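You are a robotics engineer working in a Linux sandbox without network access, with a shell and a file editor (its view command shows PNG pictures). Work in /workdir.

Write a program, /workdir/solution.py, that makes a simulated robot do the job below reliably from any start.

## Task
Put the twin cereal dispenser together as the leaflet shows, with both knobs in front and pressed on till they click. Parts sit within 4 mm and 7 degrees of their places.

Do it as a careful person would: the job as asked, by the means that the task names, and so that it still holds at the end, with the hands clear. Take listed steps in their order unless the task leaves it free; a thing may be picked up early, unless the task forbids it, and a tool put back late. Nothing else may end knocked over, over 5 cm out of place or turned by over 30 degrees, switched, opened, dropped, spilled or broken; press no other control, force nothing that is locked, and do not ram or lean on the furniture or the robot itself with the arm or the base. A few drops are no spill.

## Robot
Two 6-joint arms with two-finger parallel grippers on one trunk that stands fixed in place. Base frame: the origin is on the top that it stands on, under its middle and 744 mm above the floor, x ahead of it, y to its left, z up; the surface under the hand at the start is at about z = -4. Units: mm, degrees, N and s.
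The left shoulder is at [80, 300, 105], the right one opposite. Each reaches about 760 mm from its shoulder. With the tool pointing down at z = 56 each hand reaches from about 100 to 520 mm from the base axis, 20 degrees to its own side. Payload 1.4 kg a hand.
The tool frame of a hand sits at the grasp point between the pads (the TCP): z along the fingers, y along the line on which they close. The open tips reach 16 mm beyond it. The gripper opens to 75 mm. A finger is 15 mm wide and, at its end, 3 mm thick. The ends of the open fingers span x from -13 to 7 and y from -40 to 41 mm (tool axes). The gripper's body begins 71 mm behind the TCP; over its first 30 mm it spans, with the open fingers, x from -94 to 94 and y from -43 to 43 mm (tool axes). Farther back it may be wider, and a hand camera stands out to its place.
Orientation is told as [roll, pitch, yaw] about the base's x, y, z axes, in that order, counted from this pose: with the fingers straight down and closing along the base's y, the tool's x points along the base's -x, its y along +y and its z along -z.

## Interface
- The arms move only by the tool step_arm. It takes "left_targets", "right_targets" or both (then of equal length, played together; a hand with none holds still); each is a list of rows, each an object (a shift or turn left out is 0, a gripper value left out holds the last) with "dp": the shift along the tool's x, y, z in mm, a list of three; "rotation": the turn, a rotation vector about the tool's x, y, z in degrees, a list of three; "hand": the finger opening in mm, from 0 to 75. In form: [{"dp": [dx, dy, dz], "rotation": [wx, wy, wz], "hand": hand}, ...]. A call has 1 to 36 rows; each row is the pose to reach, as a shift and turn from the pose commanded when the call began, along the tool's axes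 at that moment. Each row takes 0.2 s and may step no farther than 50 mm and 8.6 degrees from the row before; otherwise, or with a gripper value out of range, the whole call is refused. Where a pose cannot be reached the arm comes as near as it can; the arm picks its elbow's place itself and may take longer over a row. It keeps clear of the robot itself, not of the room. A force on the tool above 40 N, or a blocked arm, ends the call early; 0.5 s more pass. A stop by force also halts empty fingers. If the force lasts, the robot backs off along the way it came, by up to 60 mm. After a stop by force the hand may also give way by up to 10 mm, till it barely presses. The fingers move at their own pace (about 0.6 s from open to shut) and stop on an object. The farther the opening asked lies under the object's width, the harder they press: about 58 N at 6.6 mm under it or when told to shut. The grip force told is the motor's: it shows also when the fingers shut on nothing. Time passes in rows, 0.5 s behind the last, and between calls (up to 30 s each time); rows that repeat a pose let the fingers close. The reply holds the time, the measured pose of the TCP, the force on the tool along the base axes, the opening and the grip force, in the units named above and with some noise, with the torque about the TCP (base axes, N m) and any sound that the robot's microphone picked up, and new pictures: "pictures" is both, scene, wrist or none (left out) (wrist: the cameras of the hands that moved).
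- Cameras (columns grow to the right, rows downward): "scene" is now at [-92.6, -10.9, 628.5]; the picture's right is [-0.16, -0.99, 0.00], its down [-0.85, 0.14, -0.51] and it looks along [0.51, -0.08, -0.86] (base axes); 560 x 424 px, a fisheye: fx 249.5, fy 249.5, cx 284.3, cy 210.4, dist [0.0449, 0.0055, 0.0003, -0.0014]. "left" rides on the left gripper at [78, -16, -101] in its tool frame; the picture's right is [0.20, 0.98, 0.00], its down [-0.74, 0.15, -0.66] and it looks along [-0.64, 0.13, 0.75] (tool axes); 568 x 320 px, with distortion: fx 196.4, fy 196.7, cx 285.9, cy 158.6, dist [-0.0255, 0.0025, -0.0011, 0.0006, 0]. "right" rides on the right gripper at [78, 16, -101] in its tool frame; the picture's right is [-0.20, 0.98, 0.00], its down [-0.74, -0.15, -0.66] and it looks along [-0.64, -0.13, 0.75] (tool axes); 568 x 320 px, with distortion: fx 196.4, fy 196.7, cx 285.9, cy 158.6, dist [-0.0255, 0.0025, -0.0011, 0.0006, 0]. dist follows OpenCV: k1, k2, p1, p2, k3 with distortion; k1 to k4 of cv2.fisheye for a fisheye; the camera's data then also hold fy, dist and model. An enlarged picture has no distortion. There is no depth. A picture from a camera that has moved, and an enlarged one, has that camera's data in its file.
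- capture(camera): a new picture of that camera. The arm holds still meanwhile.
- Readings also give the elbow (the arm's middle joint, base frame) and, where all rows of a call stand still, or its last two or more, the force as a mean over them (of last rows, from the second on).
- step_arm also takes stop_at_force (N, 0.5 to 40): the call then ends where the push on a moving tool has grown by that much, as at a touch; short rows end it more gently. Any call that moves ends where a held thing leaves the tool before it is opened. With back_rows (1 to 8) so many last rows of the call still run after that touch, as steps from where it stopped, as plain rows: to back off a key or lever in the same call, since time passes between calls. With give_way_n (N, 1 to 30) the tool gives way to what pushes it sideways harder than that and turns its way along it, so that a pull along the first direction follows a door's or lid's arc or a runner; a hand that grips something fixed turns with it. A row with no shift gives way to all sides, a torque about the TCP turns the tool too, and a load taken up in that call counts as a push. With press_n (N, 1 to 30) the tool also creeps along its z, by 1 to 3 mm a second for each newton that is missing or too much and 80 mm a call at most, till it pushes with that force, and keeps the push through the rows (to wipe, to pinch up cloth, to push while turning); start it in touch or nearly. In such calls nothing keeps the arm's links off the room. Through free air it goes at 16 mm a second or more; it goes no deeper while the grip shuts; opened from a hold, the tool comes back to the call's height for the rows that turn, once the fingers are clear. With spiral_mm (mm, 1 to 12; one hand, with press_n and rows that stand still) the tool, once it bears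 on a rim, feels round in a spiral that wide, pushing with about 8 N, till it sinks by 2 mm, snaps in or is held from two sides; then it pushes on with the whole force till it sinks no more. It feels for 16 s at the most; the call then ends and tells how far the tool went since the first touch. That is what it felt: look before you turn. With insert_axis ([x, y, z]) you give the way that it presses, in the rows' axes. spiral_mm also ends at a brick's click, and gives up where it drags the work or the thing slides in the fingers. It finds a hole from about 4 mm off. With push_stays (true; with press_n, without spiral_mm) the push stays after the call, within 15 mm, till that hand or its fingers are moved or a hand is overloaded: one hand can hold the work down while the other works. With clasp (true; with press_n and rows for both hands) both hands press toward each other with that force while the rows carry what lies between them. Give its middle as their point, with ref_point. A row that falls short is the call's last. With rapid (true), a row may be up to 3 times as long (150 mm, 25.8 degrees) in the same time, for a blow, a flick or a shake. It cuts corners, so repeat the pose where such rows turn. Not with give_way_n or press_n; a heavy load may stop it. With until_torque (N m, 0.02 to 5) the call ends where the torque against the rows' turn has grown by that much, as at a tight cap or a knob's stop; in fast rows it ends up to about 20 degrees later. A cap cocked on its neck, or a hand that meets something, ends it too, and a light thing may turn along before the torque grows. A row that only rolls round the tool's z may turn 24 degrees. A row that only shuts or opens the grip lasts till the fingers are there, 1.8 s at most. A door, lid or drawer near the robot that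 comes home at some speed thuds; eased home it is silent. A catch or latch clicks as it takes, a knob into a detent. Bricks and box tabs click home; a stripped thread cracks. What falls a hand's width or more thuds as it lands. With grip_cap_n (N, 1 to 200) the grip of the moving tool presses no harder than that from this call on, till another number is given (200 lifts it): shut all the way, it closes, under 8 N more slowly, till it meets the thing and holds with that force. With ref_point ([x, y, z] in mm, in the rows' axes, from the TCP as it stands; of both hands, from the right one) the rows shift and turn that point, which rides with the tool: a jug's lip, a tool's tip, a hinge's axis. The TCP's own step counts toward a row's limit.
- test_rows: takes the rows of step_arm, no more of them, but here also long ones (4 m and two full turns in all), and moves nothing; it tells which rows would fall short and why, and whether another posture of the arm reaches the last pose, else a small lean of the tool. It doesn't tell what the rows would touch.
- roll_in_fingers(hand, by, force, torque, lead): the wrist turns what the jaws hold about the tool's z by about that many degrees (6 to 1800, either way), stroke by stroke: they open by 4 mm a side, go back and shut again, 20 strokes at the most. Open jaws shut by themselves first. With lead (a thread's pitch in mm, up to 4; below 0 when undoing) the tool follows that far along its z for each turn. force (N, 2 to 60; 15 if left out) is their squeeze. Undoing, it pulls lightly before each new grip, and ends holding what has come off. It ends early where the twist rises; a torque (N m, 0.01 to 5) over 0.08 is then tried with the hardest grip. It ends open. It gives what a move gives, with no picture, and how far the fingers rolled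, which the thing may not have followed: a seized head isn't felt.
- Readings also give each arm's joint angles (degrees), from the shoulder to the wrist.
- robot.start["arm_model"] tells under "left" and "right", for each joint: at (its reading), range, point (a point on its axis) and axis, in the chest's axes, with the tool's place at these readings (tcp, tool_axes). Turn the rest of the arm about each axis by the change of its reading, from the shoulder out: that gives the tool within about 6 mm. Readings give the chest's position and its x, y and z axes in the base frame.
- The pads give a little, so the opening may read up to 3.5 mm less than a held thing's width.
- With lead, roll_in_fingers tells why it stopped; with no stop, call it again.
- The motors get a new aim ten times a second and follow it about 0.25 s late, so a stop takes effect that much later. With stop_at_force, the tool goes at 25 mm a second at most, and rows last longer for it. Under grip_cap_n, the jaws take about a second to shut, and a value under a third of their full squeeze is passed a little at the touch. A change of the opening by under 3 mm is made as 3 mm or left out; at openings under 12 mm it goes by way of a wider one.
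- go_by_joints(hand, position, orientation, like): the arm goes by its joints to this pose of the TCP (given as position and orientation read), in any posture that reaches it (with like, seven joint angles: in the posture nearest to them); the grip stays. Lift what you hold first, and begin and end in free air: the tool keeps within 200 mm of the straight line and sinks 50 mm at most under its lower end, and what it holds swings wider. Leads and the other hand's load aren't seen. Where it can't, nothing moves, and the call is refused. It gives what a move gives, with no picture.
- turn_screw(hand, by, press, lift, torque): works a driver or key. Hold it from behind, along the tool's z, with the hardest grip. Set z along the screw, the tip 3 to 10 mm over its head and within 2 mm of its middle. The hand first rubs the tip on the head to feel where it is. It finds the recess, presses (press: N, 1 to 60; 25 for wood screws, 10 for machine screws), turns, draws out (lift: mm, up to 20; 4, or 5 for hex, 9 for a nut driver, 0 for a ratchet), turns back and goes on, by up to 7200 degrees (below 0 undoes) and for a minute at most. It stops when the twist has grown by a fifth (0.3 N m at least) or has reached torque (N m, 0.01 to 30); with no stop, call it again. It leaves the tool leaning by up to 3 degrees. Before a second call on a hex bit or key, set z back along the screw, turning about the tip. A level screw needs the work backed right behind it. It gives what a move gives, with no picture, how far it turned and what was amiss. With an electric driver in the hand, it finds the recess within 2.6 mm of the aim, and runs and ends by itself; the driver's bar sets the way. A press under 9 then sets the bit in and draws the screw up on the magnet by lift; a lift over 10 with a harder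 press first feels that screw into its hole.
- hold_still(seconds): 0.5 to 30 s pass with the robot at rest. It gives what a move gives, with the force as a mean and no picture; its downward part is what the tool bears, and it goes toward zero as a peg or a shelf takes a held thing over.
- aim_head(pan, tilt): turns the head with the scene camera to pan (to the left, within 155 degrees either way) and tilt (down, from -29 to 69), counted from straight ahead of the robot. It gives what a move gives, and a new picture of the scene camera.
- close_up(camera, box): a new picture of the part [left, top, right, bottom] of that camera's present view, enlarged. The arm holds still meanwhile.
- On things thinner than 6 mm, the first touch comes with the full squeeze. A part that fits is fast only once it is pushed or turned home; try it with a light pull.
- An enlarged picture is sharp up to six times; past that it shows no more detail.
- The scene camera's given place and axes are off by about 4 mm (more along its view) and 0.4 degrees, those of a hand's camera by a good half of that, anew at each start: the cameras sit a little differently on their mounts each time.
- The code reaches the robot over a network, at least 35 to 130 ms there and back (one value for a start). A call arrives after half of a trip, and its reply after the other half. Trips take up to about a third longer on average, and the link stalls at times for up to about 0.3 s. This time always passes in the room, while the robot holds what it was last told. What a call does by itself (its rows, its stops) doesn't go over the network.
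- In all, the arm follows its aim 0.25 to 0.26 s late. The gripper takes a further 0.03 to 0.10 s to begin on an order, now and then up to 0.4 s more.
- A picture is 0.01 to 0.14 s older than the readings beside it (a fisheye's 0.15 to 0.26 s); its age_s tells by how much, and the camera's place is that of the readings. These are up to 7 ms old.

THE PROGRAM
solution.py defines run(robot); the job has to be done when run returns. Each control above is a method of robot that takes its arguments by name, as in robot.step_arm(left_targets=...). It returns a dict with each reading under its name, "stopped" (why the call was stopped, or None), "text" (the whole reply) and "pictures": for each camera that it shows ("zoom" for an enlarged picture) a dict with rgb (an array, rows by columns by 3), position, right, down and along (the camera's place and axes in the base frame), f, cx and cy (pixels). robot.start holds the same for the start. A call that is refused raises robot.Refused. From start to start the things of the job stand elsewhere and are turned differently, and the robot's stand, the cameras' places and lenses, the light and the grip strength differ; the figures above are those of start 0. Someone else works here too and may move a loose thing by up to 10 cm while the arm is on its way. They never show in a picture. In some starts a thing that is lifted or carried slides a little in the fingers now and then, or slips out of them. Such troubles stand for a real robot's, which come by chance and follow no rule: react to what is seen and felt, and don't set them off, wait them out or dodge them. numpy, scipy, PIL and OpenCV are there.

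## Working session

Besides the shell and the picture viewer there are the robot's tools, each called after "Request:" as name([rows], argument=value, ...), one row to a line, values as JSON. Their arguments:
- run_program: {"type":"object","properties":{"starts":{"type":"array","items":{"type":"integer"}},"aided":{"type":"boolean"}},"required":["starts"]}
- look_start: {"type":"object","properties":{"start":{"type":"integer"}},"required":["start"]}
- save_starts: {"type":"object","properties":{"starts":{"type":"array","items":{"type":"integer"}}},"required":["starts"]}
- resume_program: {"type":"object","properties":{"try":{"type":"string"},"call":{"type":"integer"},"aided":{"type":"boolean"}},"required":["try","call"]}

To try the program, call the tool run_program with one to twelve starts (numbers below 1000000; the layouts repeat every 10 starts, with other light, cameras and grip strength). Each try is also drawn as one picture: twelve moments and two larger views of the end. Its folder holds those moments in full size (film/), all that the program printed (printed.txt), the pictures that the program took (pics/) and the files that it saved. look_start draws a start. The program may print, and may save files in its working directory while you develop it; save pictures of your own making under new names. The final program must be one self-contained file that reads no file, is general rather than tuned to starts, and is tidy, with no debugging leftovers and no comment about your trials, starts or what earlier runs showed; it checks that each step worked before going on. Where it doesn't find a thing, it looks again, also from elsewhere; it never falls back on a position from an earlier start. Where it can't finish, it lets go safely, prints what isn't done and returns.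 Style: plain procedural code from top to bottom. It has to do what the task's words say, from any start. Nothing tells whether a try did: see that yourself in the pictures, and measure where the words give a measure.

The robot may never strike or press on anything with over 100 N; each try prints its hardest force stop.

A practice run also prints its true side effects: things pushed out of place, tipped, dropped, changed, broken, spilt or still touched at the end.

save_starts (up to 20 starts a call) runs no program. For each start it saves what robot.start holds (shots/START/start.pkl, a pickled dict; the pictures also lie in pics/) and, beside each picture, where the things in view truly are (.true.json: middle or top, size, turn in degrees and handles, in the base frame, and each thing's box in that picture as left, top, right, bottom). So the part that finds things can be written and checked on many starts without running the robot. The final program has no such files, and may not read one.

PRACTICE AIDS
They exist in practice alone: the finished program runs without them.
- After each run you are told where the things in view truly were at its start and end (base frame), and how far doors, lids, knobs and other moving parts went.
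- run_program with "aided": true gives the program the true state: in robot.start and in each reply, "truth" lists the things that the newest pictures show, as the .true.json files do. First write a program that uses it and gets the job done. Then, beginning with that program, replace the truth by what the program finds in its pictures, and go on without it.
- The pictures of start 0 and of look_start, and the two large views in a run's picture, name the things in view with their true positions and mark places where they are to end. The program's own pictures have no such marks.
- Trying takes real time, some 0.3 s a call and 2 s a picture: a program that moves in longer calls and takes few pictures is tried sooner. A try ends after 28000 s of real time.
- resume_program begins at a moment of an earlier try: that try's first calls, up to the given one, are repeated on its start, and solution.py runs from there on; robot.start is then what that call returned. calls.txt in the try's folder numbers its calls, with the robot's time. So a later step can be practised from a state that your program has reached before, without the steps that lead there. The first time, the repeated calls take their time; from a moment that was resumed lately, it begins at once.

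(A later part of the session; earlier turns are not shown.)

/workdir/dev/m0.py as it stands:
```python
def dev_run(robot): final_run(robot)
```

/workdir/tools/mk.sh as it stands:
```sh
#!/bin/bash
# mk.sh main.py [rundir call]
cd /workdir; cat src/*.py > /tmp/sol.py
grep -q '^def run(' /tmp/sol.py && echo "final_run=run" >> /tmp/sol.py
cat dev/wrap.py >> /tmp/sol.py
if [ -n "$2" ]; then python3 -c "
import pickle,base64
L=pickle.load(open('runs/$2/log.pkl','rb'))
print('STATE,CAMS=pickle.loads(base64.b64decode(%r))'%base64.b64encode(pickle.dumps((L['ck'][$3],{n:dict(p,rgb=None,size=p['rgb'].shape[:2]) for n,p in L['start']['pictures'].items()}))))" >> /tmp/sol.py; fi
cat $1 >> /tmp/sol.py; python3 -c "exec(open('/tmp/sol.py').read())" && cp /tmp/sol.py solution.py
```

```bash
cd /workdir && tools/mk.sh dev/m0.py && cat src/a_geom.py src/b_shapes.py src/c_parts.py src/d_fit.py
```

```text
"""Assembles the twin cereal dispenser: chutes, wheels, knobs, hoppers, lids.

Units are mm, degrees and N. A pose is a 4 x 4 matrix. Every part has x pointing
from the dispenser's front to its back and z up.
"""
import itertools

import cv2
import numpy as np
from scipy.spatial import ConvexHull
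from scipy.spatial.transform import Rotation

# ---------------------------------------------------------------- geometry

DOWN = np.diag([-1.0, 1.0, -1.0])
norm = np.linalg.norm


def rot(vector):
    return cv2.Rodrigues(np.radians(np.asarray(vector, float)))[0]


def rotvec(matrix):
    return Rotation.from_matrix(matrix[:3, :3]).as_rotvec(degrees=True)


def pose(position=(0, 0, 0), turn=(0, 0, 0)):
    result = np.eye(4)
    result[:3, :3] = turn if np.ndim(turn) == 2 else rot(turn)
    result[:3, 3] = position
    return result


def inv(T):
    return pose(-T[:3, :3].T @ T[:3, 3], T[:3, :3].T)


def apply(T, points):
    return np.asarray(points, float) @ T[:3, :3].T + T[:3, 3]


def offset(A, B):
    """Shift and turn that lead from A to B, in A's axes."""
    D = inv(A) @ B
    return np.r_[D[:3, 3], rotvec(D)]


def moved(T, change):
    return T @ pose(change[:3], change[3:])


def tool_pose(position, heading=0.0, lean=0.0):
    """Fingers down, then leaned to point towards the heading."""
    return pose(position, rot([0, 0, heading]) @ rot([0, -lean, 0]) @ DOWN)


def bearing(vector):
    return np.degrees(np.arctan2(vector[1], vector[0]))


def wrapped(angle, period=360.0):
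    return (angle + period / 2) % period - period / 2


# ---------------------------------------------------------------- shapes

def box(xs, ys, zs):
    return np.array(list(itertools.product(xs, ys, zs)), float)


def ring(radius, level, count=24):
    """A circle about z."""
    a = np.arange(count) * 2 * np.pi / count
    return np.c_[radius * np.cos(a), radius * np.sin(a), np.full(count, level)]


def rounded_square(half, corner, level):
    arc = ring(corner, level, 16)[:5] + [half - corner, half - corner, 0]
    return np.vstack(around(arc, 4))


def around(points, count, axis=(0, 0, 1)):
    return [points @ rot(np.multiply(axis, 360 * k / count)).T for k in range(count)]


def along_x(*rings):
    return np.vstack(rings)[:, [2, 0, 1]]


def depth_in(solids, points):
    """How deep the points lie in a union of convex solids; below zero outside."""
    return np.max([-(points @ s[:, :3].T + s[:, 3]).max(-1) for s in solids], axis=0)


def surface_points(bodies, spacing):
    """Points spread over the faces of convex bodies."""
    points = []
    for corners in bodies:
        for triangle in corners[ConvexHull(corners).simplices]:
            n = int(np.ceil(1.5 * norm(triangle - np.roll(triangle, 1, 0), axis=1).max() / spacing))
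            points += [np.array([i, j, n - i - j]) @ triangle / n for i in range(n + 1) for j in range(n + 1 - i)]
    points = np.vstack(list(bodies) + points)
    return points[np.unique((points / spacing).round(), axis=0, return_index=True)[1]]


def edge_samples(a, b, n1, n2, spacing):
    """Rows of point, tangent and the two faces' normals along an edge."""
    length = norm(b - a)
    count = max(1, round(length / spacing)) if length > 1.5 else 0
    return [np.r_[a + (k + 0.5) / count * (b - a), (b - a) / length, n1, n2] for k in range(count)]


def make_shape(bodies, spacing, clear=(), loops=()):
    """Convex bodies as planes, with samples along the edges of their union and along loops."""
    solids, samples = [], []
    for corners in bodies:
        hull = ConvexHull(corners)
        solids.append(np.unique(hull.equations.round(5), axis=0))
        for (face, k), other in np.ndenumerate(hull.neighbors):
            n1, n2 = hull.equations[[face, other], :3]
            if other > face and n1 @ n2 < 0.9995:
                samples += edge_samples(*corners[np.delete(hull.simplices[face], k)], n1, n2, spacing)
    point, tangent, n1, n2 = np.split(np.array(samples), 4, axis=1)
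    circle = ring(0.25, 0, 24) @ rot([0, 0, 7])
    probes = point + circle[:, :1, None] * n1 + circle[:, 1:2, None] * np.cross(tangent, n1)
    filled = (depth_in(solids, probes) > 0).sum(0)
    shared = np.sum([depth_in([s], point) > -0.05 for s in solids], axis=0) > 1
    samples = list(itertools.compress(samples, ~shared | (filled < 11)))
    for loop in loops:
        for a, b in zip(loop, np.roll(loop, 1, 0)):
            samples += edge_samples(a, b, (0, 0, 1), (0, 0, -1), spacing)
    point, tangent, n1, n2 = np.split(np.array(samples), 4, axis=1)
    return {'point': point, 'tangent': tangent, 'n1': n1, 'n2': n2, 'solids': solids, 'bodies': bodies,
            'spacing': spacing, 'corners': np.vstack(bodies), 'surface': surface_points(bodies, 4 + 2 * spacing),
            'opaque': [k for k in range(len(bodies)) if k not in clear]}

# ---------------------------------------------------------------- the parts

HOLES = ((-8.0, 64.5), (-8.0, -64.5))


def stand_bodies():
    (x, y), half, plate = HOLES[0], 24.4, (106, 113)
    bars = [box((x - half, x + half), ys, plate) for ys in ((-126, -y - half), (half - y, y - half), (y + half, 126))]
    return bars + [box((-50.6, x - half), (-126, 126), plate), box((x + half, 75), (-126, 126), plate),
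                   box((63, 75), (-124.3, 124.3), (12, 106)), box((-80, 80), (-135, 135), (0, 12))]


def chute_bodies():
    outline = ((5.7, 18.5), (25.9, 18.5), (25.9, 62), (9, 62), (5.7, 55))
    cheek = np.array([[x, y, z] for x in (25.6, 29) for y, z in outline])
    half = [box((-29, 29), (25.9, 29), (18.5, 62)), box((25.6, 29), (-5.7, 5.7), (18.5, 40.2)), cheek, cheek * [1, -1, 1]]
    return [body for one in half for body in around(one, 2)] + around(box((-22.9, 20), (20, 22.9), (0, 18.5)), 4)


def wheel_bodies():
    shaft = along_x(ring(3.6, -51.3), ring(5.05, -49.8), ring(5.05, 32.65))
    return around(box((-23.3, 23.3), (3, 22.8), (-1.4, 1.4)), 6, (1, 0, 0)) + [shaft]


def knob_bodies():
    angles = np.radians([-30, -10, 0, 10, 30])
    lobe = [[x, r * np.cos(a), r * np.sin(a)] for x, radius in ((-12, 17.2), (-10, 19.2), (12, 19.2))
            for a, r in zip(angles, radius - 1.85 * (1 - np.cos(6 * angles)))]
    return around(np.array(lobe + [[-12, -4, 0], [12, -4, 0]]), 6, (1, 0, 0))


def hopper_shape():
    """Clear walls, through which the throat and the coloured band at the top show."""
    funnel = np.vstack([rounded_square(55.3, 5.4, 149.8), rounded_square(55, 5.3, 49.6), rounded_square(32.4, 2, 12.3)])
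    collar = np.vstack([rounded_square(32.4, 2, 0), rounded_square(32.4, 2, 12.3)])
    band = around(box((53, 54), (-50, 50), (141.5, 149.3)), 4)
    return make_shape([funnel, collar] + band, 4, (0, 1), [rounded_square(55.3, 5.4, 140.9), rounded_square(25.9, 5.4, 8.6)])


def lid_bodies():
    return [np.vstack([rounded_square(56, 6.8, 7), rounded_square(56, 6.8, 10), rounded_square(54, 4.8, 12)]),
            np.vstack([rounded_square(50, 4, 0), rounded_square(50, 4, 7)]),
            np.vstack([ring(12.8, 12), ring(12.8, 31), ring(10.8, 33)])]


def resting_poses(kind, tilts):
    """The part upright and tilted in these ways, on the table and with its middle over the origin."""
    surfaces = [(SHAPES[kind]['surface'] @ rot(tilt).T, tilt) for tilt in [(0, 0, 0)] + tilts]
    return [pose([*-surface.mean(0)[:2], -surface[:, 2].min()], tilt) for surface, tilt in surfaces]


def turns(count, axis):
    return np.array([pose(turn=np.multiply(axis, 360 * k / count)) for k in range(count)])


SHAPES = {'stand': make_shape(stand_bodies(), 6), 'chute': make_shape(chute_bodies(), 3),
          'wheel': make_shape(wheel_bodies(), 3), 'hopper': hopper_shape(), 'lid': make_shape(lid_bodies(), 4),
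          'knob': make_shape(knob_bodies(), 2, (), [along_x(ring(5.6, 12, 16))])}
TUMBLES = {'chute': [(0, 90, 0), (90, 0, 0), (180, 0, 0)], 'knob': [(0, 90, 0), (0, -90, 0)],
           'hopper': [(0, 90, 0), (180, 0, 0)], 'lid': [(180, 0, 0)]}
RESTS = {kind: resting_poses(kind, TUMBLES.get(kind, [])) for kind in SHAPES}
SYMMETRIES = {'stand': turns(1, (0, 0, 1)), 'chute': turns(2, (0, 0, 1)), 'wheel': turns(6, (1, 0, 0)),
              'knob': turns(6, (1, 0, 0)), 'hopper': turns(4, (0, 0, 1)), 'lid': turns(4, (0, 0, 1))}

# ---------------------------------------------------------------- fitting shapes to pictures

def make_frame(T, parent=None, shape=None):
    return {'T': T, 'parent': parent, 'shape': shape}


def lineage(frame):
    return [] if frame is None else [frame] + lineage(frame['parent'])


def where(frame):
    return np.eye(4) if frame is None else where(frame['parent']) @ frame['T']


def attach(frame, parent):
    frame.update(T=inv(where(parent)) @ where(frame), parent=parent)


def told_pose(picture):
    axes = np.c_[picture['right'], picture['down'], picture['along']]
    return pose(picture['position'], Rotation.from_matrix(axes).as_matrix())


def make_view(picture, camera):
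    """A picture with its camera's frame and its slopes of brightness and colour."""
    rgb = cv2.GaussianBlur(np.asarray(picture['rgb'], np.float32), (0, 0), 0.9)
    mixed = rgb @ np.float32([[0.33, 0.7, 0.35], [0.34, -0.7, 0.35], [0.33, 0, -0.7]])
    level = 8 * (cv2.GaussianBlur(mixed[..., 0], (0, 0), 6)[..., None] + 25)
    slopes = [cv2.Sobel(mixed, cv2.CV_32F, *order) / level for order in ((1, 0), (0, 1))]
    return dict(picture, camera=camera, smooth=rgb, slopes=slopes, size=np.array(rgb.shape[1::-1]))


def project(view, points):
    """Pixels of points given in the world."""
    p = apply(inv(where(view['camera'])), points)
    xy = p[..., :2] / np.maximum(p[..., 2:], 1.0)
    r = np.maximum(norm(xy, axis=-1, keepdims=True), 1e-9)
    if view.get('model') == 'fisheye':
        a = np.arctan(r)
        xy = xy * a * np.polyval(list(view['dist'])[::-1] + [1], a * a) / r
    elif 'dist' in view:
        k1, k2, p1, p2, k3 = view['dist']
        r2, skew = np.minimum(r * r, 5), np.array([p2, p1])
        xy = xy * (np.polyval([k3, k2, k1, 1], r2) + 2 * (np.clip(xy, -3, 3) @ skew)[..., None]) + r2 * skew
    return xy * [view['f'], view.get('fy', view['f'])] + [view['cx'], view['cy']]


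def in_picture(view, pixels, border=3):
    return ((pixels > border) & (pixels < view['size'] - 1 - border)).all(-1)


def hidden(frame, points, eye, grown):
    """Which points the frame's shape, grown by so much, hides from the eye."""
    back = inv(where(frame))
    points, eye = apply(back, points), apply(back, eye)
    result = np.zeros(len(points), bool)
    for solid in (frame['shape']['solids'][k] for k in frame['shape']['opaque']):
        start = points @ solid[:, :3].T + solid[:, 3] - grown
        rate = (eye - points) @ solid[:, :3].T + 1e-9
        enters = np.where(rate < 0, -start / rate, 0).max(1, initial=0)
        leaves = np.where(rate > 0, -start / rate, 1).min(1, initial=1)
        result |= enters < leaves
    return result


def visible_edges(view, frame, blockers=()):
    """Edge samples in view: world points, pixels, outward normals, and which form an outline."""
    shape, T = frame['shape'], where(frame)
    eye = where(view['camera'])[:3, 3]
    sight = apply(inv(T), eye) - shape['point']
    front1, front2 = (shape['n1'] * sight).sum(1) > 0, (shape['n2'] * sight).sum(1) > 0
    sharp = (shape['n1'] * shape['n2']).sum(1) < 0.82
    chosen = np.flatnonzero((front1 != front2) | (front1 & sharp))
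    points = apply(T, shape['point'][chosen])
    pixels = project(view, points)
    run = project(view, points + 0.1 * shape['tangent'][chosen] @ T[:3, :3].T) - pixels
    length = norm(run, axis=1) + 1e-9
    normals = run[:, ::-1] * [1, -1] / length[:, None]
    outward = project(view, points + 0.1 * (shape['n1'] + shape['n2'])[chosen] @ T[:3, :3].T) - pixels
    normals *= np.where((outward * normals).sum(1) < 0, -1, 1)[:, None]
    keep = in_picture(view, pixels) & (length > 0.03 * view['f'] / norm(points - eye, axis=1))
    keep &= ~hidden(frame, points, eye, -0.2)
    for other in blockers:
        if other is not frame:
            keep[keep] = ~hidden(other, points[keep], eye, other['shape'].get('grown', -0.2))
    return points[keep], pixels[keep], normals[keep], (front1 != front2)[chosen][keep]


def sample(image, pixels):
    pixels = pixels.astype(np.float32)
    return cv2.remap(image, pixels[..., 0], pixels[..., 1], cv2.INTER_LINEAR)


def edges_nearby(view, pixels, normals, reach, count=5):
    """Offsets and strengths of the clearest edges that cross each normal."""
    steps = np.arange(-reach, reach + 1)
    line = pixels[:, None] + steps[:, None] * normals[:, None]
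    tangents = normals[:, ::-1] * [1, -1]
    gx, gy = (np.mean([sample(slope, line + s * tangents[:, None]) for s in (-2, 0, 2)], axis=0)
              for slope in view['slopes'])
    nx, ny = normals.T[..., None, None]
    across, lengthwise = norm(gx * nx + gy * ny, axis=2), norm(gx * ny - gy * nx, axis=2)
    before, here, after = across[:, :-2], across[:, 1:-1], across[:, 2:]
    bend = np.maximum(2 * here - before - after, 1e-9)
    power = np.clip(np.minimum(here - 1.5 * lengthwise[:, 1:-1], 4 * bend), 0, None)
    power = power * ((here > before) & (here >= after))
    best = np.argsort(-power, axis=1)[:, :count]
    power = np.take_along_axis(power, best, 1)
    places = np.take_along_axis(steps[1:-1] + np.clip((after - before) / (2 * bend), -1, 1), best, 1)
    return places, 0.7 * power ** 2 / (power ** 2 + 0.012 ** 2) + 0.3 * power / (power + 0.06)


def pixel_rates(view, frame, points, pixels, free):
    """How the pixels move with each free coordinate, per unit of its spread."""
    per_mm = np.stack([(project(view, points + 0.01 * axis) - pixels) * 100 for axis in np.eye(3)], axis=2)
    columns = []
    for loose, spread in free:
        sign = sum(f is loose for f in lineage(frame)) - sum(f is loose for f in lineage(view['camera']))
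        T = where(loose)
        shifts = np.broadcast_to(T[:3, :3], (len(points), 3, 3))
        turns = np.radians(np.cross(T[:3, :3].T, (points - T[:3, 3])[:, None])).transpose(0, 2, 1)
        columns.append(sign * per_mm @ np.concatenate([shifts, turns], axis=2) @ spread)
    return np.concatenate(columns, axis=2)


def gather_edges(views, frames, free, blockers, width):
    """For all samples: rates, offsets and strengths of edges nearby, in units of their precision."""
    rows = []
    for view, (index, frame) in itertools.product(views, enumerate(frames)):
        points, pixels, normals, outline = visible_edges(view, frame, blockers)
        if len(points) < 4:
            continue
        rates = np.einsum('na,nak->nk', normals, pixel_rates(view, frame, points, pixels, free))
        scale = view['f'] / apply(inv(where(view['camera'])), points)[:, 2:]
        unit = np.hypot(0.5, 0.3 * scale)
        reach = np.percentile(width * norm(rates, axis=1) + 4 * unit[:, 0], 80)
        places, strength = edges_nearby(view, pixels, normals, int(np.clip(reach, 5, 70)))
        weight = np.where(outline, 1.0, 0.6) * frame['shape']['spacing'] / 12
        rows.append((rates / unit, places / unit, strength, weight, np.full(len(points), index)))
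    return [np.concatenate(column) for column in zip(*rows)]


def settle_on_edges(edges, here, guesses, blur):
    """Draws each guess to the edges near it, ever more sharply; gives the best one."""
    rates, places, strength, weight, _ = edges
    for sigma in np.r_[np.geomspace(max(blur, 1.2), 1.2, 9), 1.2, 1.2]:
        shift = (guesses - here) @ rates.T
        match = strength * np.exp(-0.5 * ((places - shift[..., None]) / sigma) ** 2)
        share = match ** 2 / (0.03 + (match ** 2).sum(2, keepdims=True)) * (weight[:, None] * 1.2 / sigma)
        stiffness = (rates.T * share.sum(2)[:, None]) @ rates
        pull = (share * places).sum(2) @ rates + stiffness @ here
        stiffness += np.eye(len(here))
        guesses = np.linalg.solve(stiffness, pull[..., None])[..., 0]
    best = np.argmax(3 * match.max(2) @ weight - 0.5 * (guesses ** 2).sum(1))
    return guesses[best], match[best].max(1), stiffness[best]


def fit(views, frames, free, blockers=(), tries=40):
    """Moves the free frames, each within its spread, till the shapes' edges lie on the pictures'.

    Gives the share of each shape's visible edges that were found, and each free frame's covariance.
    """
    free = [(frame, np.diag(spread) if np.ndim(spread) == 1 else spread) for frame, spread in free]
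    origins = [frame['T'] for frame, _ in free]
    here = np.zeros(6 * len(free))
    for width, count in ((2.5, tries), (0.6, tries // 3), (0.0, 0)) if tries else ((0.0, 0),):
        edges = gather_edges(views, frames, free, blockers, width)
        if not edges:
            return np.zeros(len(frames)), [spread @ spread.T for _, spread in free]
        guesses = here + 0.4 * width * np.random.default_rng(count).normal(size=(count + 1, len(here)))
        guesses[0] = here
        blur = 0.2 * width * np.median(norm(edges[0], axis=1))
        here, match, stiffness = settle_on_edges(edges, here, guesses, blur)
        for (frame, spread), origin, change in zip(free, origins, here.reshape(-1, 6)):
            frame['T'] = moved(origin, spread @ change)
    weight, index = edges[3:]
    found = np.bincount(index, weight * match, len(frames)) / (np.bincount(index, weight, len(frames)) + 0.5)
    left = np.linalg.inv(stiffness).reshape(len(free), 6, len(free), 6)
    return found, [spread @ left[k, :, k] @ spread.T for k, (_, spread) in enumerate(free)]
```

```bash
cd /workdir && cat src/e_arm.py src/f_robot.py src/g_find.py
```

```text
# ---------------------------------------------------------------- the arms

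BASE = {'left': np.array([60.0, 300.0, 105.0]), 'right': np.array([60.0, -300.0, 105.0])}
OTHER = {'left': 'right', 'right': 'left'}
JOINT_AXES = (2, 1, 1, 1, 0, 2)
LINKS = np.array([[20, 0, 0], [0, 0, 264], [-60, 0, 245], [0, 0, 74], [0, 0, 0], [44, 0, 166.4]])
LIMITS = np.array([[-140, 140], [-88, 118], [14, 175], [-88, 88], [-88, 88], [-118, 118]], float)
MASSES = np.triu(np.ones((6, 7))) * [0, 0, 1.2, 1.0, 0, 0.5, 0.5]


def link_poses(side, angles):
    """Poses of the six links, each at its joint, and of the tool; angles may be a batch."""
    angles = np.radians(angles)
    T, poses = pose(BASE[side]), []
    for k, axis in enumerate(JOINT_AXES):
        i, j = (axis + 1) % 3, (axis + 2) % 3
        turn = np.tile(np.eye(4), angles.shape[:-1] + (1, 1))
        turn[..., i, i] = turn[..., j, j] = np.cos(angles[..., k])
        turn[..., j, i], turn[..., i, j] = np.sin(angles[..., k]), -np.sin(angles[..., k])
        poses.append(T @ turn)
        T = poses[-1] @ pose(LINKS[k])
    return np.stack(poses + [T], axis=-3)


def forward(side, angles):
    return link_poses(side, angles)[..., 6, :, :]


def joint_axes(links):
    return np.stack([links[..., k, :3, axis] for k, axis in enumerate(JOINT_AXES)], axis=-2)


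def joints_for(side, T):
    """Joint angles for a tool pose or a batch of them; beyond reach the elbow leaves its range."""
    R = T[..., :3, :3]
    wrist = T[..., :3, 3] - R @ LINKS[5] - BASE[side]
    heading = np.arctan2(wrist[..., 1], wrist[..., 0])
    c, s = np.cos(heading)[..., None], np.sin(heading)[..., None]
    ahead, aside = c * R[..., 0, :] + s * R[..., 1, :], c * R[..., 1, :] - s * R[..., 0, :]
    pitch = np.arctan2(ahead[..., 2], R[..., 2, 2]) % (2 * np.pi)
    out = norm(wrist[..., :2], axis=-1) - LINKS[0, 0] - LINKS[3, 2] * np.sin(pitch)
    up = wrist[..., 2] - LINKS[3, 2] * np.cos(pitch)
    upper, fore = norm(LINKS[1]), norm(LINKS[2])
    bend = np.arccos(np.clip((out ** 2 + up ** 2 - upper ** 2 - fore ** 2) / (2 * upper * fore), -1, 1))
    shoulder = np.arctan2(out, up) - np.arctan2(fore * np.sin(bend), upper + fore * np.cos(bend))
    elbow = bend - np.arctan2(LINKS[2, 0], LINKS[2, 2])
    return np.degrees(np.stack([heading, shoulder, elbow, pitch - shoulder - elbow,
                                -np.arcsin(np.clip(aside[..., 2], -1, 1)),
                                np.arctan2(aside[..., 0], aside[..., 1])], axis=-1))


def joint_room(angles):
    """Degrees left to the nearest joint limit; a straight elbow and a wrist over the base count as limits."""
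    room = np.minimum(angles - LIMITS[:, 0], LIMITS[:, 1] - angles).min(-1)
    pitches = np.radians(np.cumsum(angles[..., 1:4], axis=-1))
    wrist_ahead = LINKS[0, 0] + np.sin(pitches) @ LINKS[1:4, 2] + np.cos(pitches) @ LINKS[1:4, 0]
    return np.min([room, (angles[..., 2] - 20) / 2, (wrist_ahead - 50) / 3], axis=0)


def true_pose(side, errors, angles):
    """The tool's pose for motor angles, given errors of base, joint zeros, joint flex and tool."""
    links = link_poses(side, angles)
    origins = links[..., :3, 3]
    levers = MASSES @ origins - MASSES.sum(1)[:, None] * origins[..., :6, :]
    moments = np.cross(levers, joint_axes(links))[..., 2] / [1, 1000, 600, 150, 80, 30]
    return pose(errors[:3]) @ moved(forward(side, angles + errors[3:9] + errors[9:15] * moments), errors[15:])


def finger_shape(sign):
    levels = [box(xs, ys, (z,)) for xs, ys, z in (
        ((-6.1, 5.4), (0, 2.8), 14.5), ((-26.8, 6.8), (0, 6.45), -12.6), ((-53, 6.8), (2.1, 18.7), -42),
        ((-94, 8), (3, 29), -60), ((-94, 8), (3, 29), -73))]
    bodies = [np.vstack(part) * [1, sign, 1] for part in (levels[:2], levels[1:3], levels[2:])]
    return dict(make_shape(bodies, 2), grown=1.0)


def palm_shape(side):
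    camera = box((-11, 11), (-13, 13), (-11, 11)) @ rot([0, 40, 0]) + [88, -18 if side == 'left' else 18, -108]
    bodies = [np.vstack([camera, [-15, 0, -120]]), box((-95, 10), (-49, 49), (-96, -72)),
              box((-95, -74), (-17, 17), (-121, -96)), np.vstack([ring(32, -96, 8), ring(32, -205, 8)]) - [44, 0, 0]]
    return dict(make_shape(bodies, 6, clear=(0,)), grown=3.0)


def link_shapes():
    motor = np.vstack([ring(34, -36, 12), ring(34, 36, 12)])[:, [0, 2, 1]]
    bodies = [[np.vstack([ring(38, -105, 12), ring(38, -30, 12)]), motor + LINKS[0]], [np.vstack([motor, motor + LINKS[1]])],
              [box((-90, 33), (-40, 40), (-33, 33)), box((-90, -30), (-35, 35), (0, 275))],
              [box((-32, 32), (-35, 35), (-30, 60)), box((-110, -20), (-33, 33), (40, 110))]]
    return [dict(make_shape(link, 10), grown=8.0) for link in bodies]

# ---------------------------------------------------------------- readings and pictures

ERROR_SPREAD = np.r_[15, 15, 15, 1.2, 1.2, 1.8, 3, 2, 3, [1.0] * 6, 1.5, 1.5, 1.5, 0.3, 0.3, 0.3]
ERROR_DRIFT = np.r_[0.7, 0.7, 0.7, [0.25] * 6, [0.0] * 6, 0.3, 0.3, 0.3, 0.05, 0.05, 0.05]
TIP_ERROR = 7.0
SEEN = 0.3


class Setback(Exception):
    """A step did not work out."""


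def make_arm(side):
    hand = make_frame(np.eye(4), None, palm_shape(side))
    return {'side': side, 'hand': hand, 'fingers': [make_frame(np.eye(4), hand, finger_shape(s)) for s in (1, -1)],
            'links': [make_frame(np.eye(4), None, shape) for shape in link_shapes()],
            'errors': np.zeros(len(ERROR_SPREAD)), 'doubt': np.diag(ERROR_SPREAD ** 2), 'looked_at': np.zeros(6),
            'sag': np.zeros(6), 'adrift': True, 'load': None}


def make_job(robot):
    trunk = [box((-100, 45), (-45, 45), (0, 700))] + [box((18, 100), (y - 108, y + 108), (0, 5)) for _, y, _ in BASE.values()]
    stand = dict(make_frame(np.eye(4), None, SHAPES['stand']), kind='stand')
    job = {'robot': robot, 'arms': {side: make_arm(side) for side in BASE}, 'stand': stand, 'things': [],
           'fixtures': [make_frame(np.eye(4), None, make_shape([body], 50)) for body in trunk],
           'cameras': {}, 'heard': '', 'tried': [], 'dice': np.random.default_rng(1)}
    take_readings(job, robot.start)
    for name, picture in robot.start['pictures'].items():
        camera = make_frame(told_pose(picture))
        if name in BASE:
            attach(camera, job['arms'][name]['hand'])
        job['cameras'][name] = make_view(picture, camera)
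    for arm in job['arms'].values():
        spread = hand_spread(arm)
        learn_errors(arm, np.linalg.inv(np.linalg.inv(spread @ spread.T) + np.diag([1, 1, 1, 0, 0, 0]) / TIP_ERROR ** 2))
        arm['command'] = arm['angles']
    return job


def place_arm(arm):
    arm['hand']['T'] = true_pose(arm['side'], arm['errors'], arm['angles'])
    arm['posture'] = joints_for(arm['side'], arm['hand']['T'])
    for finger, sign in zip(arm['fingers'], (1, -1)):
        finger['T'] = pose([0, sign * arm['gap'] / 2, 0])
    for link, T in zip(arm['links'], link_poses(arm['side'], arm['posture'])):
        link['T'] = T


def take_readings(job, reply):
    for side, arm in job['arms'].items():
        if side + '_position' in reply:
            turn = Rotation.from_euler('xyz', reply[side + '_orientation'], degrees=True).as_matrix() @ DOWN
            arm.update(angles=joints_for(side, pose(reply[side + '_position'], turn)),
                       gap=reply[side + '_finger_gap'], force=np.array(reply[side + '_wrist_force']))
            place_arm(arm)


def call(job, control, **arguments):
    reply = getattr(job['robot'], control)(**arguments)
    take_readings(job, reply)
    job['heard'] += str(reply.get('heard', ''))
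    return reply


def limbs(arm):
    return arm['links'] + [arm['hand']] + arm['fingers']


def everything(job):
    return job['things'] + [frame for arm in job['arms'].values() for frame in limbs(arm)]


def middle(frame):
    return apply(where(frame), frame['shape']['surface'].mean(0))


def extent(frame, margin):
    """Corners of a box round a frame's shape, in the world."""
    corners = frame['shape']['corners']
    return apply(where(frame), box(*zip(corners.min(0) - margin, corners.max(0) + margin)))


def take_view(job, name, points=None):
    """A new picture of a camera, enlarged round the points where these are given and in view."""
    wide = job['cameras'][name]
    if points is not None:
        pixels = np.clip(project(wide, points), 0, wide['size'])
        if np.ptp(pixels, axis=0).min() > 12 and np.ptp(pixels, axis=0).max() < 280:
            reply = call(job, 'close_up', camera=name, box=np.r_[pixels.min(0), pixels.max(0)].tolist())
            return make_view(reply['pictures']['zoom'], wide['camera'])
    return make_view(call(job, 'capture', camera=name)['pictures'][name], wide['camera'])


def hand_spread(arm):
    """How far the hand may be from where the arm's errors, as known so far, put it."""
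    way = min(1.0, 0.03 + norm(arm['angles'] - arm['looked_at']) / 25)
    arm.update(doubt=arm['doubt'] + way * np.diag(ERROR_DRIFT ** 2), looked_at=arm['angles'])
    nudged = [true_pose(arm['side'], errors, arm['angles']) for errors in arm['errors'] + 0.01 * np.eye(len(ERROR_SPREAD))]
    arm['rates'] = np.array([offset(arm['hand']['T'], T) * 100 for T in nudged]).T
    return np.linalg.cholesky(arm['rates'] @ arm['doubt'] @ arm['rates'].T)


def learn_errors(arm, covariance):
    """A Kalman step that takes the hand's pose as seen over into the arm's errors."""
    expected = arm['rates'] @ arm['doubt'] @ arm['rates'].T
    gain = arm['doubt'] @ arm['rates'].T @ np.linalg.inv(expected)
    for _ in range(3):
        arm['errors'] += gain @ offset(true_pose(arm['side'], arm['errors'], arm['angles']), arm['hand']['T'])
    arm['doubt'] -= gain @ (expected - covariance) @ gain.T


def measure(job, views, subjects, tries=90):
    """Fits the subjects, each (thing, spread), and the hands that took the views.

    Tells whether the first subject was seen; if it was not, nothing is changed.
    """
    arms = [arm for arm in job['arms'].values() if any(view['camera']['parent'] is arm['hand'] for view in views)]
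    free = [(arm['hand'], hand_spread(arm)) for arm in arms] + subjects
    before = [frame['T'] for frame, _ in free]
    things = [subjects[0][0]] + [thing for thing in job['things'] if thing is not subjects[0][0]]
    found, covariances = fit(views, things, free, everything(job), tries)
    if found[0] < SEEN:
        for (frame, _), T in zip(free, before):
            frame['T'] = T
        return False
    for arm, covariance in zip(arms, covariances):
        learn_errors(arm, covariance)
        place_arm(arm)
    return True

# ---------------------------------------------------------------- finding things

TABLE_X, TABLE_Y = (40, 660), (-500, 740)
RECOGNISED = 0.37


def table_grid(step):
    return box(np.arange(*TABLE_X, step), np.arange(*TABLE_Y, step), (0,))


def cells_of(view, points):
    """Row and column of the pixel that each point falls on, or of the nearest border pixel."""
    pixels = np.clip(project(view, points) + 0.5, 0, view['size'] - 1).astype(int)
    return pixels[..., 1], pixels[..., 0]


def uncovered(view, frames):
    """Mask of the picture without its border and without what the frames' shapes cover."""
    mask = np.zeros(view['size'][::-1], np.uint8)
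    mask[2:-2, 2:-2] = 1
    for frame in frames:
        for k in frame['shape']['opaque']:
            corners = apply(where(frame), frame['shape']['bodies'][k])
            if apply(inv(where(view['camera'])), corners)[:, 2].min() > 20:
                cv2.fillConvexPoly(mask, cv2.convexHull(project(view, corners).astype(np.int32)), 0)
    return cv2.erode(mask, np.ones((5, 5))) > 0


def has_colour_of(view, kind):
    """Mask of the pixels whose colour, compared with the table's, may be that of this kind."""
    spots = box(range(140, 500, 15), range(-380, 620, 15), (0,))
    table = np.median(view['smooth'][cells_of(view, spots[in_picture(view, project(view, spots))])], axis=0)
    red, green, blue = ((view['smooth'] + 4) / (table + 4)).transpose(2, 0, 1)
    if kind == 'table':
        return (red > 0.5) & (abs(green / red - 0.95) < 0.17) & (blue < 1.3 * red)
    if kind == 'wheel':
        return (green < 0.6 * red) & (red > 0.2)
    return green < 0.5 if kind in ('chute', 'lid') else green > 0.3


def edge_maps(view, reach):
    """For 16 directions: how much more of an edge there is near each pixel than in other directions."""
    gx, gy = view['slopes']
    maps = []
    for angle in np.arange(16) * np.pi / 16:
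        c, s = np.cos(angle), np.sin(angle)
        power = np.clip(norm(gx * c + gy * s, axis=2) - 2.5 * norm(gx * s - gy * c, axis=2), 0, None)
        near = cv2.dilate(power ** 2 / (power ** 2 + 0.012 ** 2), np.ones((2 * reach + 1,) * 2))
        maps.append(cv2.GaussianBlur(near, (0, 0), 0.5 * reach))
    return np.array(maps) - np.mean(maps, axis=0)


def period(kind, rest):
    """After how many degrees of turning on the table a part looks the same again."""
    return 360 / sum(np.allclose((rest @ turn)[2], rest[2], atol=0.01) for turn in SYMMETRIES[kind])


def on_table(T, shift, turn):
    """The spread of a thing that can only slide and turn on the table, in its own axes."""
    return np.kron(np.eye(2), T[:3, :3].T) @ np.diag([shift, shift, 0, 0, 0, turn])


def likely_spots(job, view, kind, rest):
    """Tries a kind's outline, in one way of resting, all over the table; gives scores and spots."""
    probe = make_frame(rest, None, SHAPES[kind])
    surface = apply(rest, probe['shape']['surface'])
    step = max(3.0, norm(surface[:, :2], axis=1).max() / 11)
    free = uncovered(view, everything(job))
    coloured = free & has_colour_of(view, kind)
    spots = table_grid(step)
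    for fixture in job['fixtures']:
        spots = spots[depth_in(fixture['shape']['solids'], apply(inv(where(fixture)), spots + [0, 0, 10])) < 0]
    spots = spots[in_picture(view, project(view, spots + surface.mean(0)))]
    if len(spots) < 20:
        return []
    maps = free * edge_maps(view, max(1, round(0.6 * step * view['f'] / norm(spots.mean(0) - where(view['camera'])[:3, 3]))))
    cells = cells_of(view, spots[:, None] + surface[::len(surface) // 40])
    spots = spots[(coloured[cells].mean(1) > 0.45) & (maps.max(0)[cells].mean(1) > 0.2)]
    beside = cells_of(view, spots[:, None] + ring(11 * step + 14, 8, 16))
    spots = spots[(free & has_colour_of(view, 'table'))[beside].sum(1) > (0.7 if kind == 'knob' else 0.3) * free[beside].sum(1)]
    patch = np.unique(spots // (20 * step), axis=0, return_inverse=True)[1].ravel()
    results = []
    for group in (spots[patch == k] for k in np.unique(patch)):
        for heading in np.arange(0, period(kind, rest), 15 if kind == 'knob' else 7.5):
            probe['T'] = pose(group.mean(0), [0, 0, heading]) @ rest
            points, _, normals, _ = visible_edges(view, probe)
            if len(points) >= 30:
                few = np.linspace(0, len(points) - 1, 100).astype(int)
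                bins = np.round(bearing(normals[few].T) * 16 / 180).astype(int) % 16
                scores = maps[(bins, *cells_of(view, points[few] + (group - group.mean(0))[:, None]))].mean(1)
                results.append((scores.max(), pose(group[scores.argmax()], [0, 0, heading])))
    return sorted(results, key=lambda result: -result[0])


def best_fit(job, view, thing, poses, shift, turn):
    """Leaves the thing where a fit from one of the poses finds most of its edges; gives that share."""
    results = []
    for T in poses:
        thing['T'] = T
        found, _ = fit([view], [thing], [(thing, on_table(T, shift, turn))], everything(job))
        results.append((found[0], thing['T']))
    share, thing['T'] = max(results, key=lambda result: result[0])
    return share


def search(job, views, name, kind, count, rests):
    """Up to so many things of a kind that the views show, each checked in an enlarged picture."""
    reach = np.ptp(SHAPES[kind]['corners'], axis=0)[:2].max()
    candidates, checked, found = [], [], []
    for view, rest in itertools.product(views, rests):
        tried = []
        for score, spot in likely_spots(job, view, kind, rest):
            if len(tried) < 5 and all(norm(spot[:3, 3] - other[:3, 3]) > reach / 3 for other in tried):
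                tried.append(spot)
                thing = dict(make_frame(spot @ rest, None, SHAPES[kind]), kind=kind)
                share = best_fit(job, view, thing, [thing['T']], 2 + reach / 50, 4)
                candidates.append((score + share, thing, thing['T'] @ inv(rest)))
    for _, thing, spot in sorted(candidates, key=lambda candidate: -candidate[0]):
        apart = all(norm(middle(other) - middle(thing)) > reach / 2 + 15 for other in job['things'] + found)
        if apart and len(found) < count and len(checked) < 8:
            checked.append(thing)
            view = take_view(job, name, extent(thing, 12))
            poses = [spot @ pose(turn=[0, 0, heading]) @ rest for rest in rests
                     for heading in np.arange(0, period(kind, rest), 30 if kind == 'knob' else 90)]
            if best_fit(job, view, thing, poses, 4, 6) > RECOGNISED:
                found.append(dict(thing, view=view))
    return found


def survey(job):
    """Enlarged pictures of the table's right, middle and left from the head."""
    return [take_view(job, 'scene', box((110, 560), (y - 210, y + 210), (0, 100))) for y in (-240, 110, 470)]


def clearest_line(job, views, T, offsets, span):
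    """Of the lines along a pose's y at these offsets along its x: the best edge's strength and offset."""
    points = apply(T, box(offsets, np.linspace(*span, 60), (0,))).reshape(len(offsets), 60, 3)
    strength = 0
    for view in views:
        pixels = project(view, points)
        run = np.gradient(pixels, axis=1)
        run /= norm(run, axis=2, keepdims=True) + 1e-9
        gx, gy = (sample(slope, pixels) for slope in view['slopes'])
        across = norm(gx * run[..., 1:] - gy * run[..., :1], axis=2)
        power = np.clip(across - 3 * norm(gx * run[..., :1] + gy * run[..., 1:], axis=2), 0, None)
        ahead = (points - view['position']) @ view['along'] > 0.5 * norm(points - view['position'], axis=2)
        strength = strength + (ahead * view['free'][cells_of(view, points)] * power ** 2 / (power ** 2 + 0.03 ** 2)).sum(1)
    return strength.max(), offsets[strength.argmax()]


def table_outline(job, views):
    """The table's heading as a pose, and in its axes the near, right and left edge."""
    views = [dict(view, free=uncovered(view, everything(job))) for view in views]
    (_, near), heading = max((clearest_line(job, views, pose(turn=[0, 0, heading]), np.arange(-250, 0, 2), (-450, 600)), heading)
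                             for heading in np.arange(-30, 30, 0.4))
    right, left = (clearest_line(job, views, pose(turn=[0, 0, heading + 90]), sign * np.arange(420, 1100, 2), (-near - 500, -near))[1]
                   for sign in (-1, 1))
    return pose(turn=[0, 0, heading]), near, right, left
```

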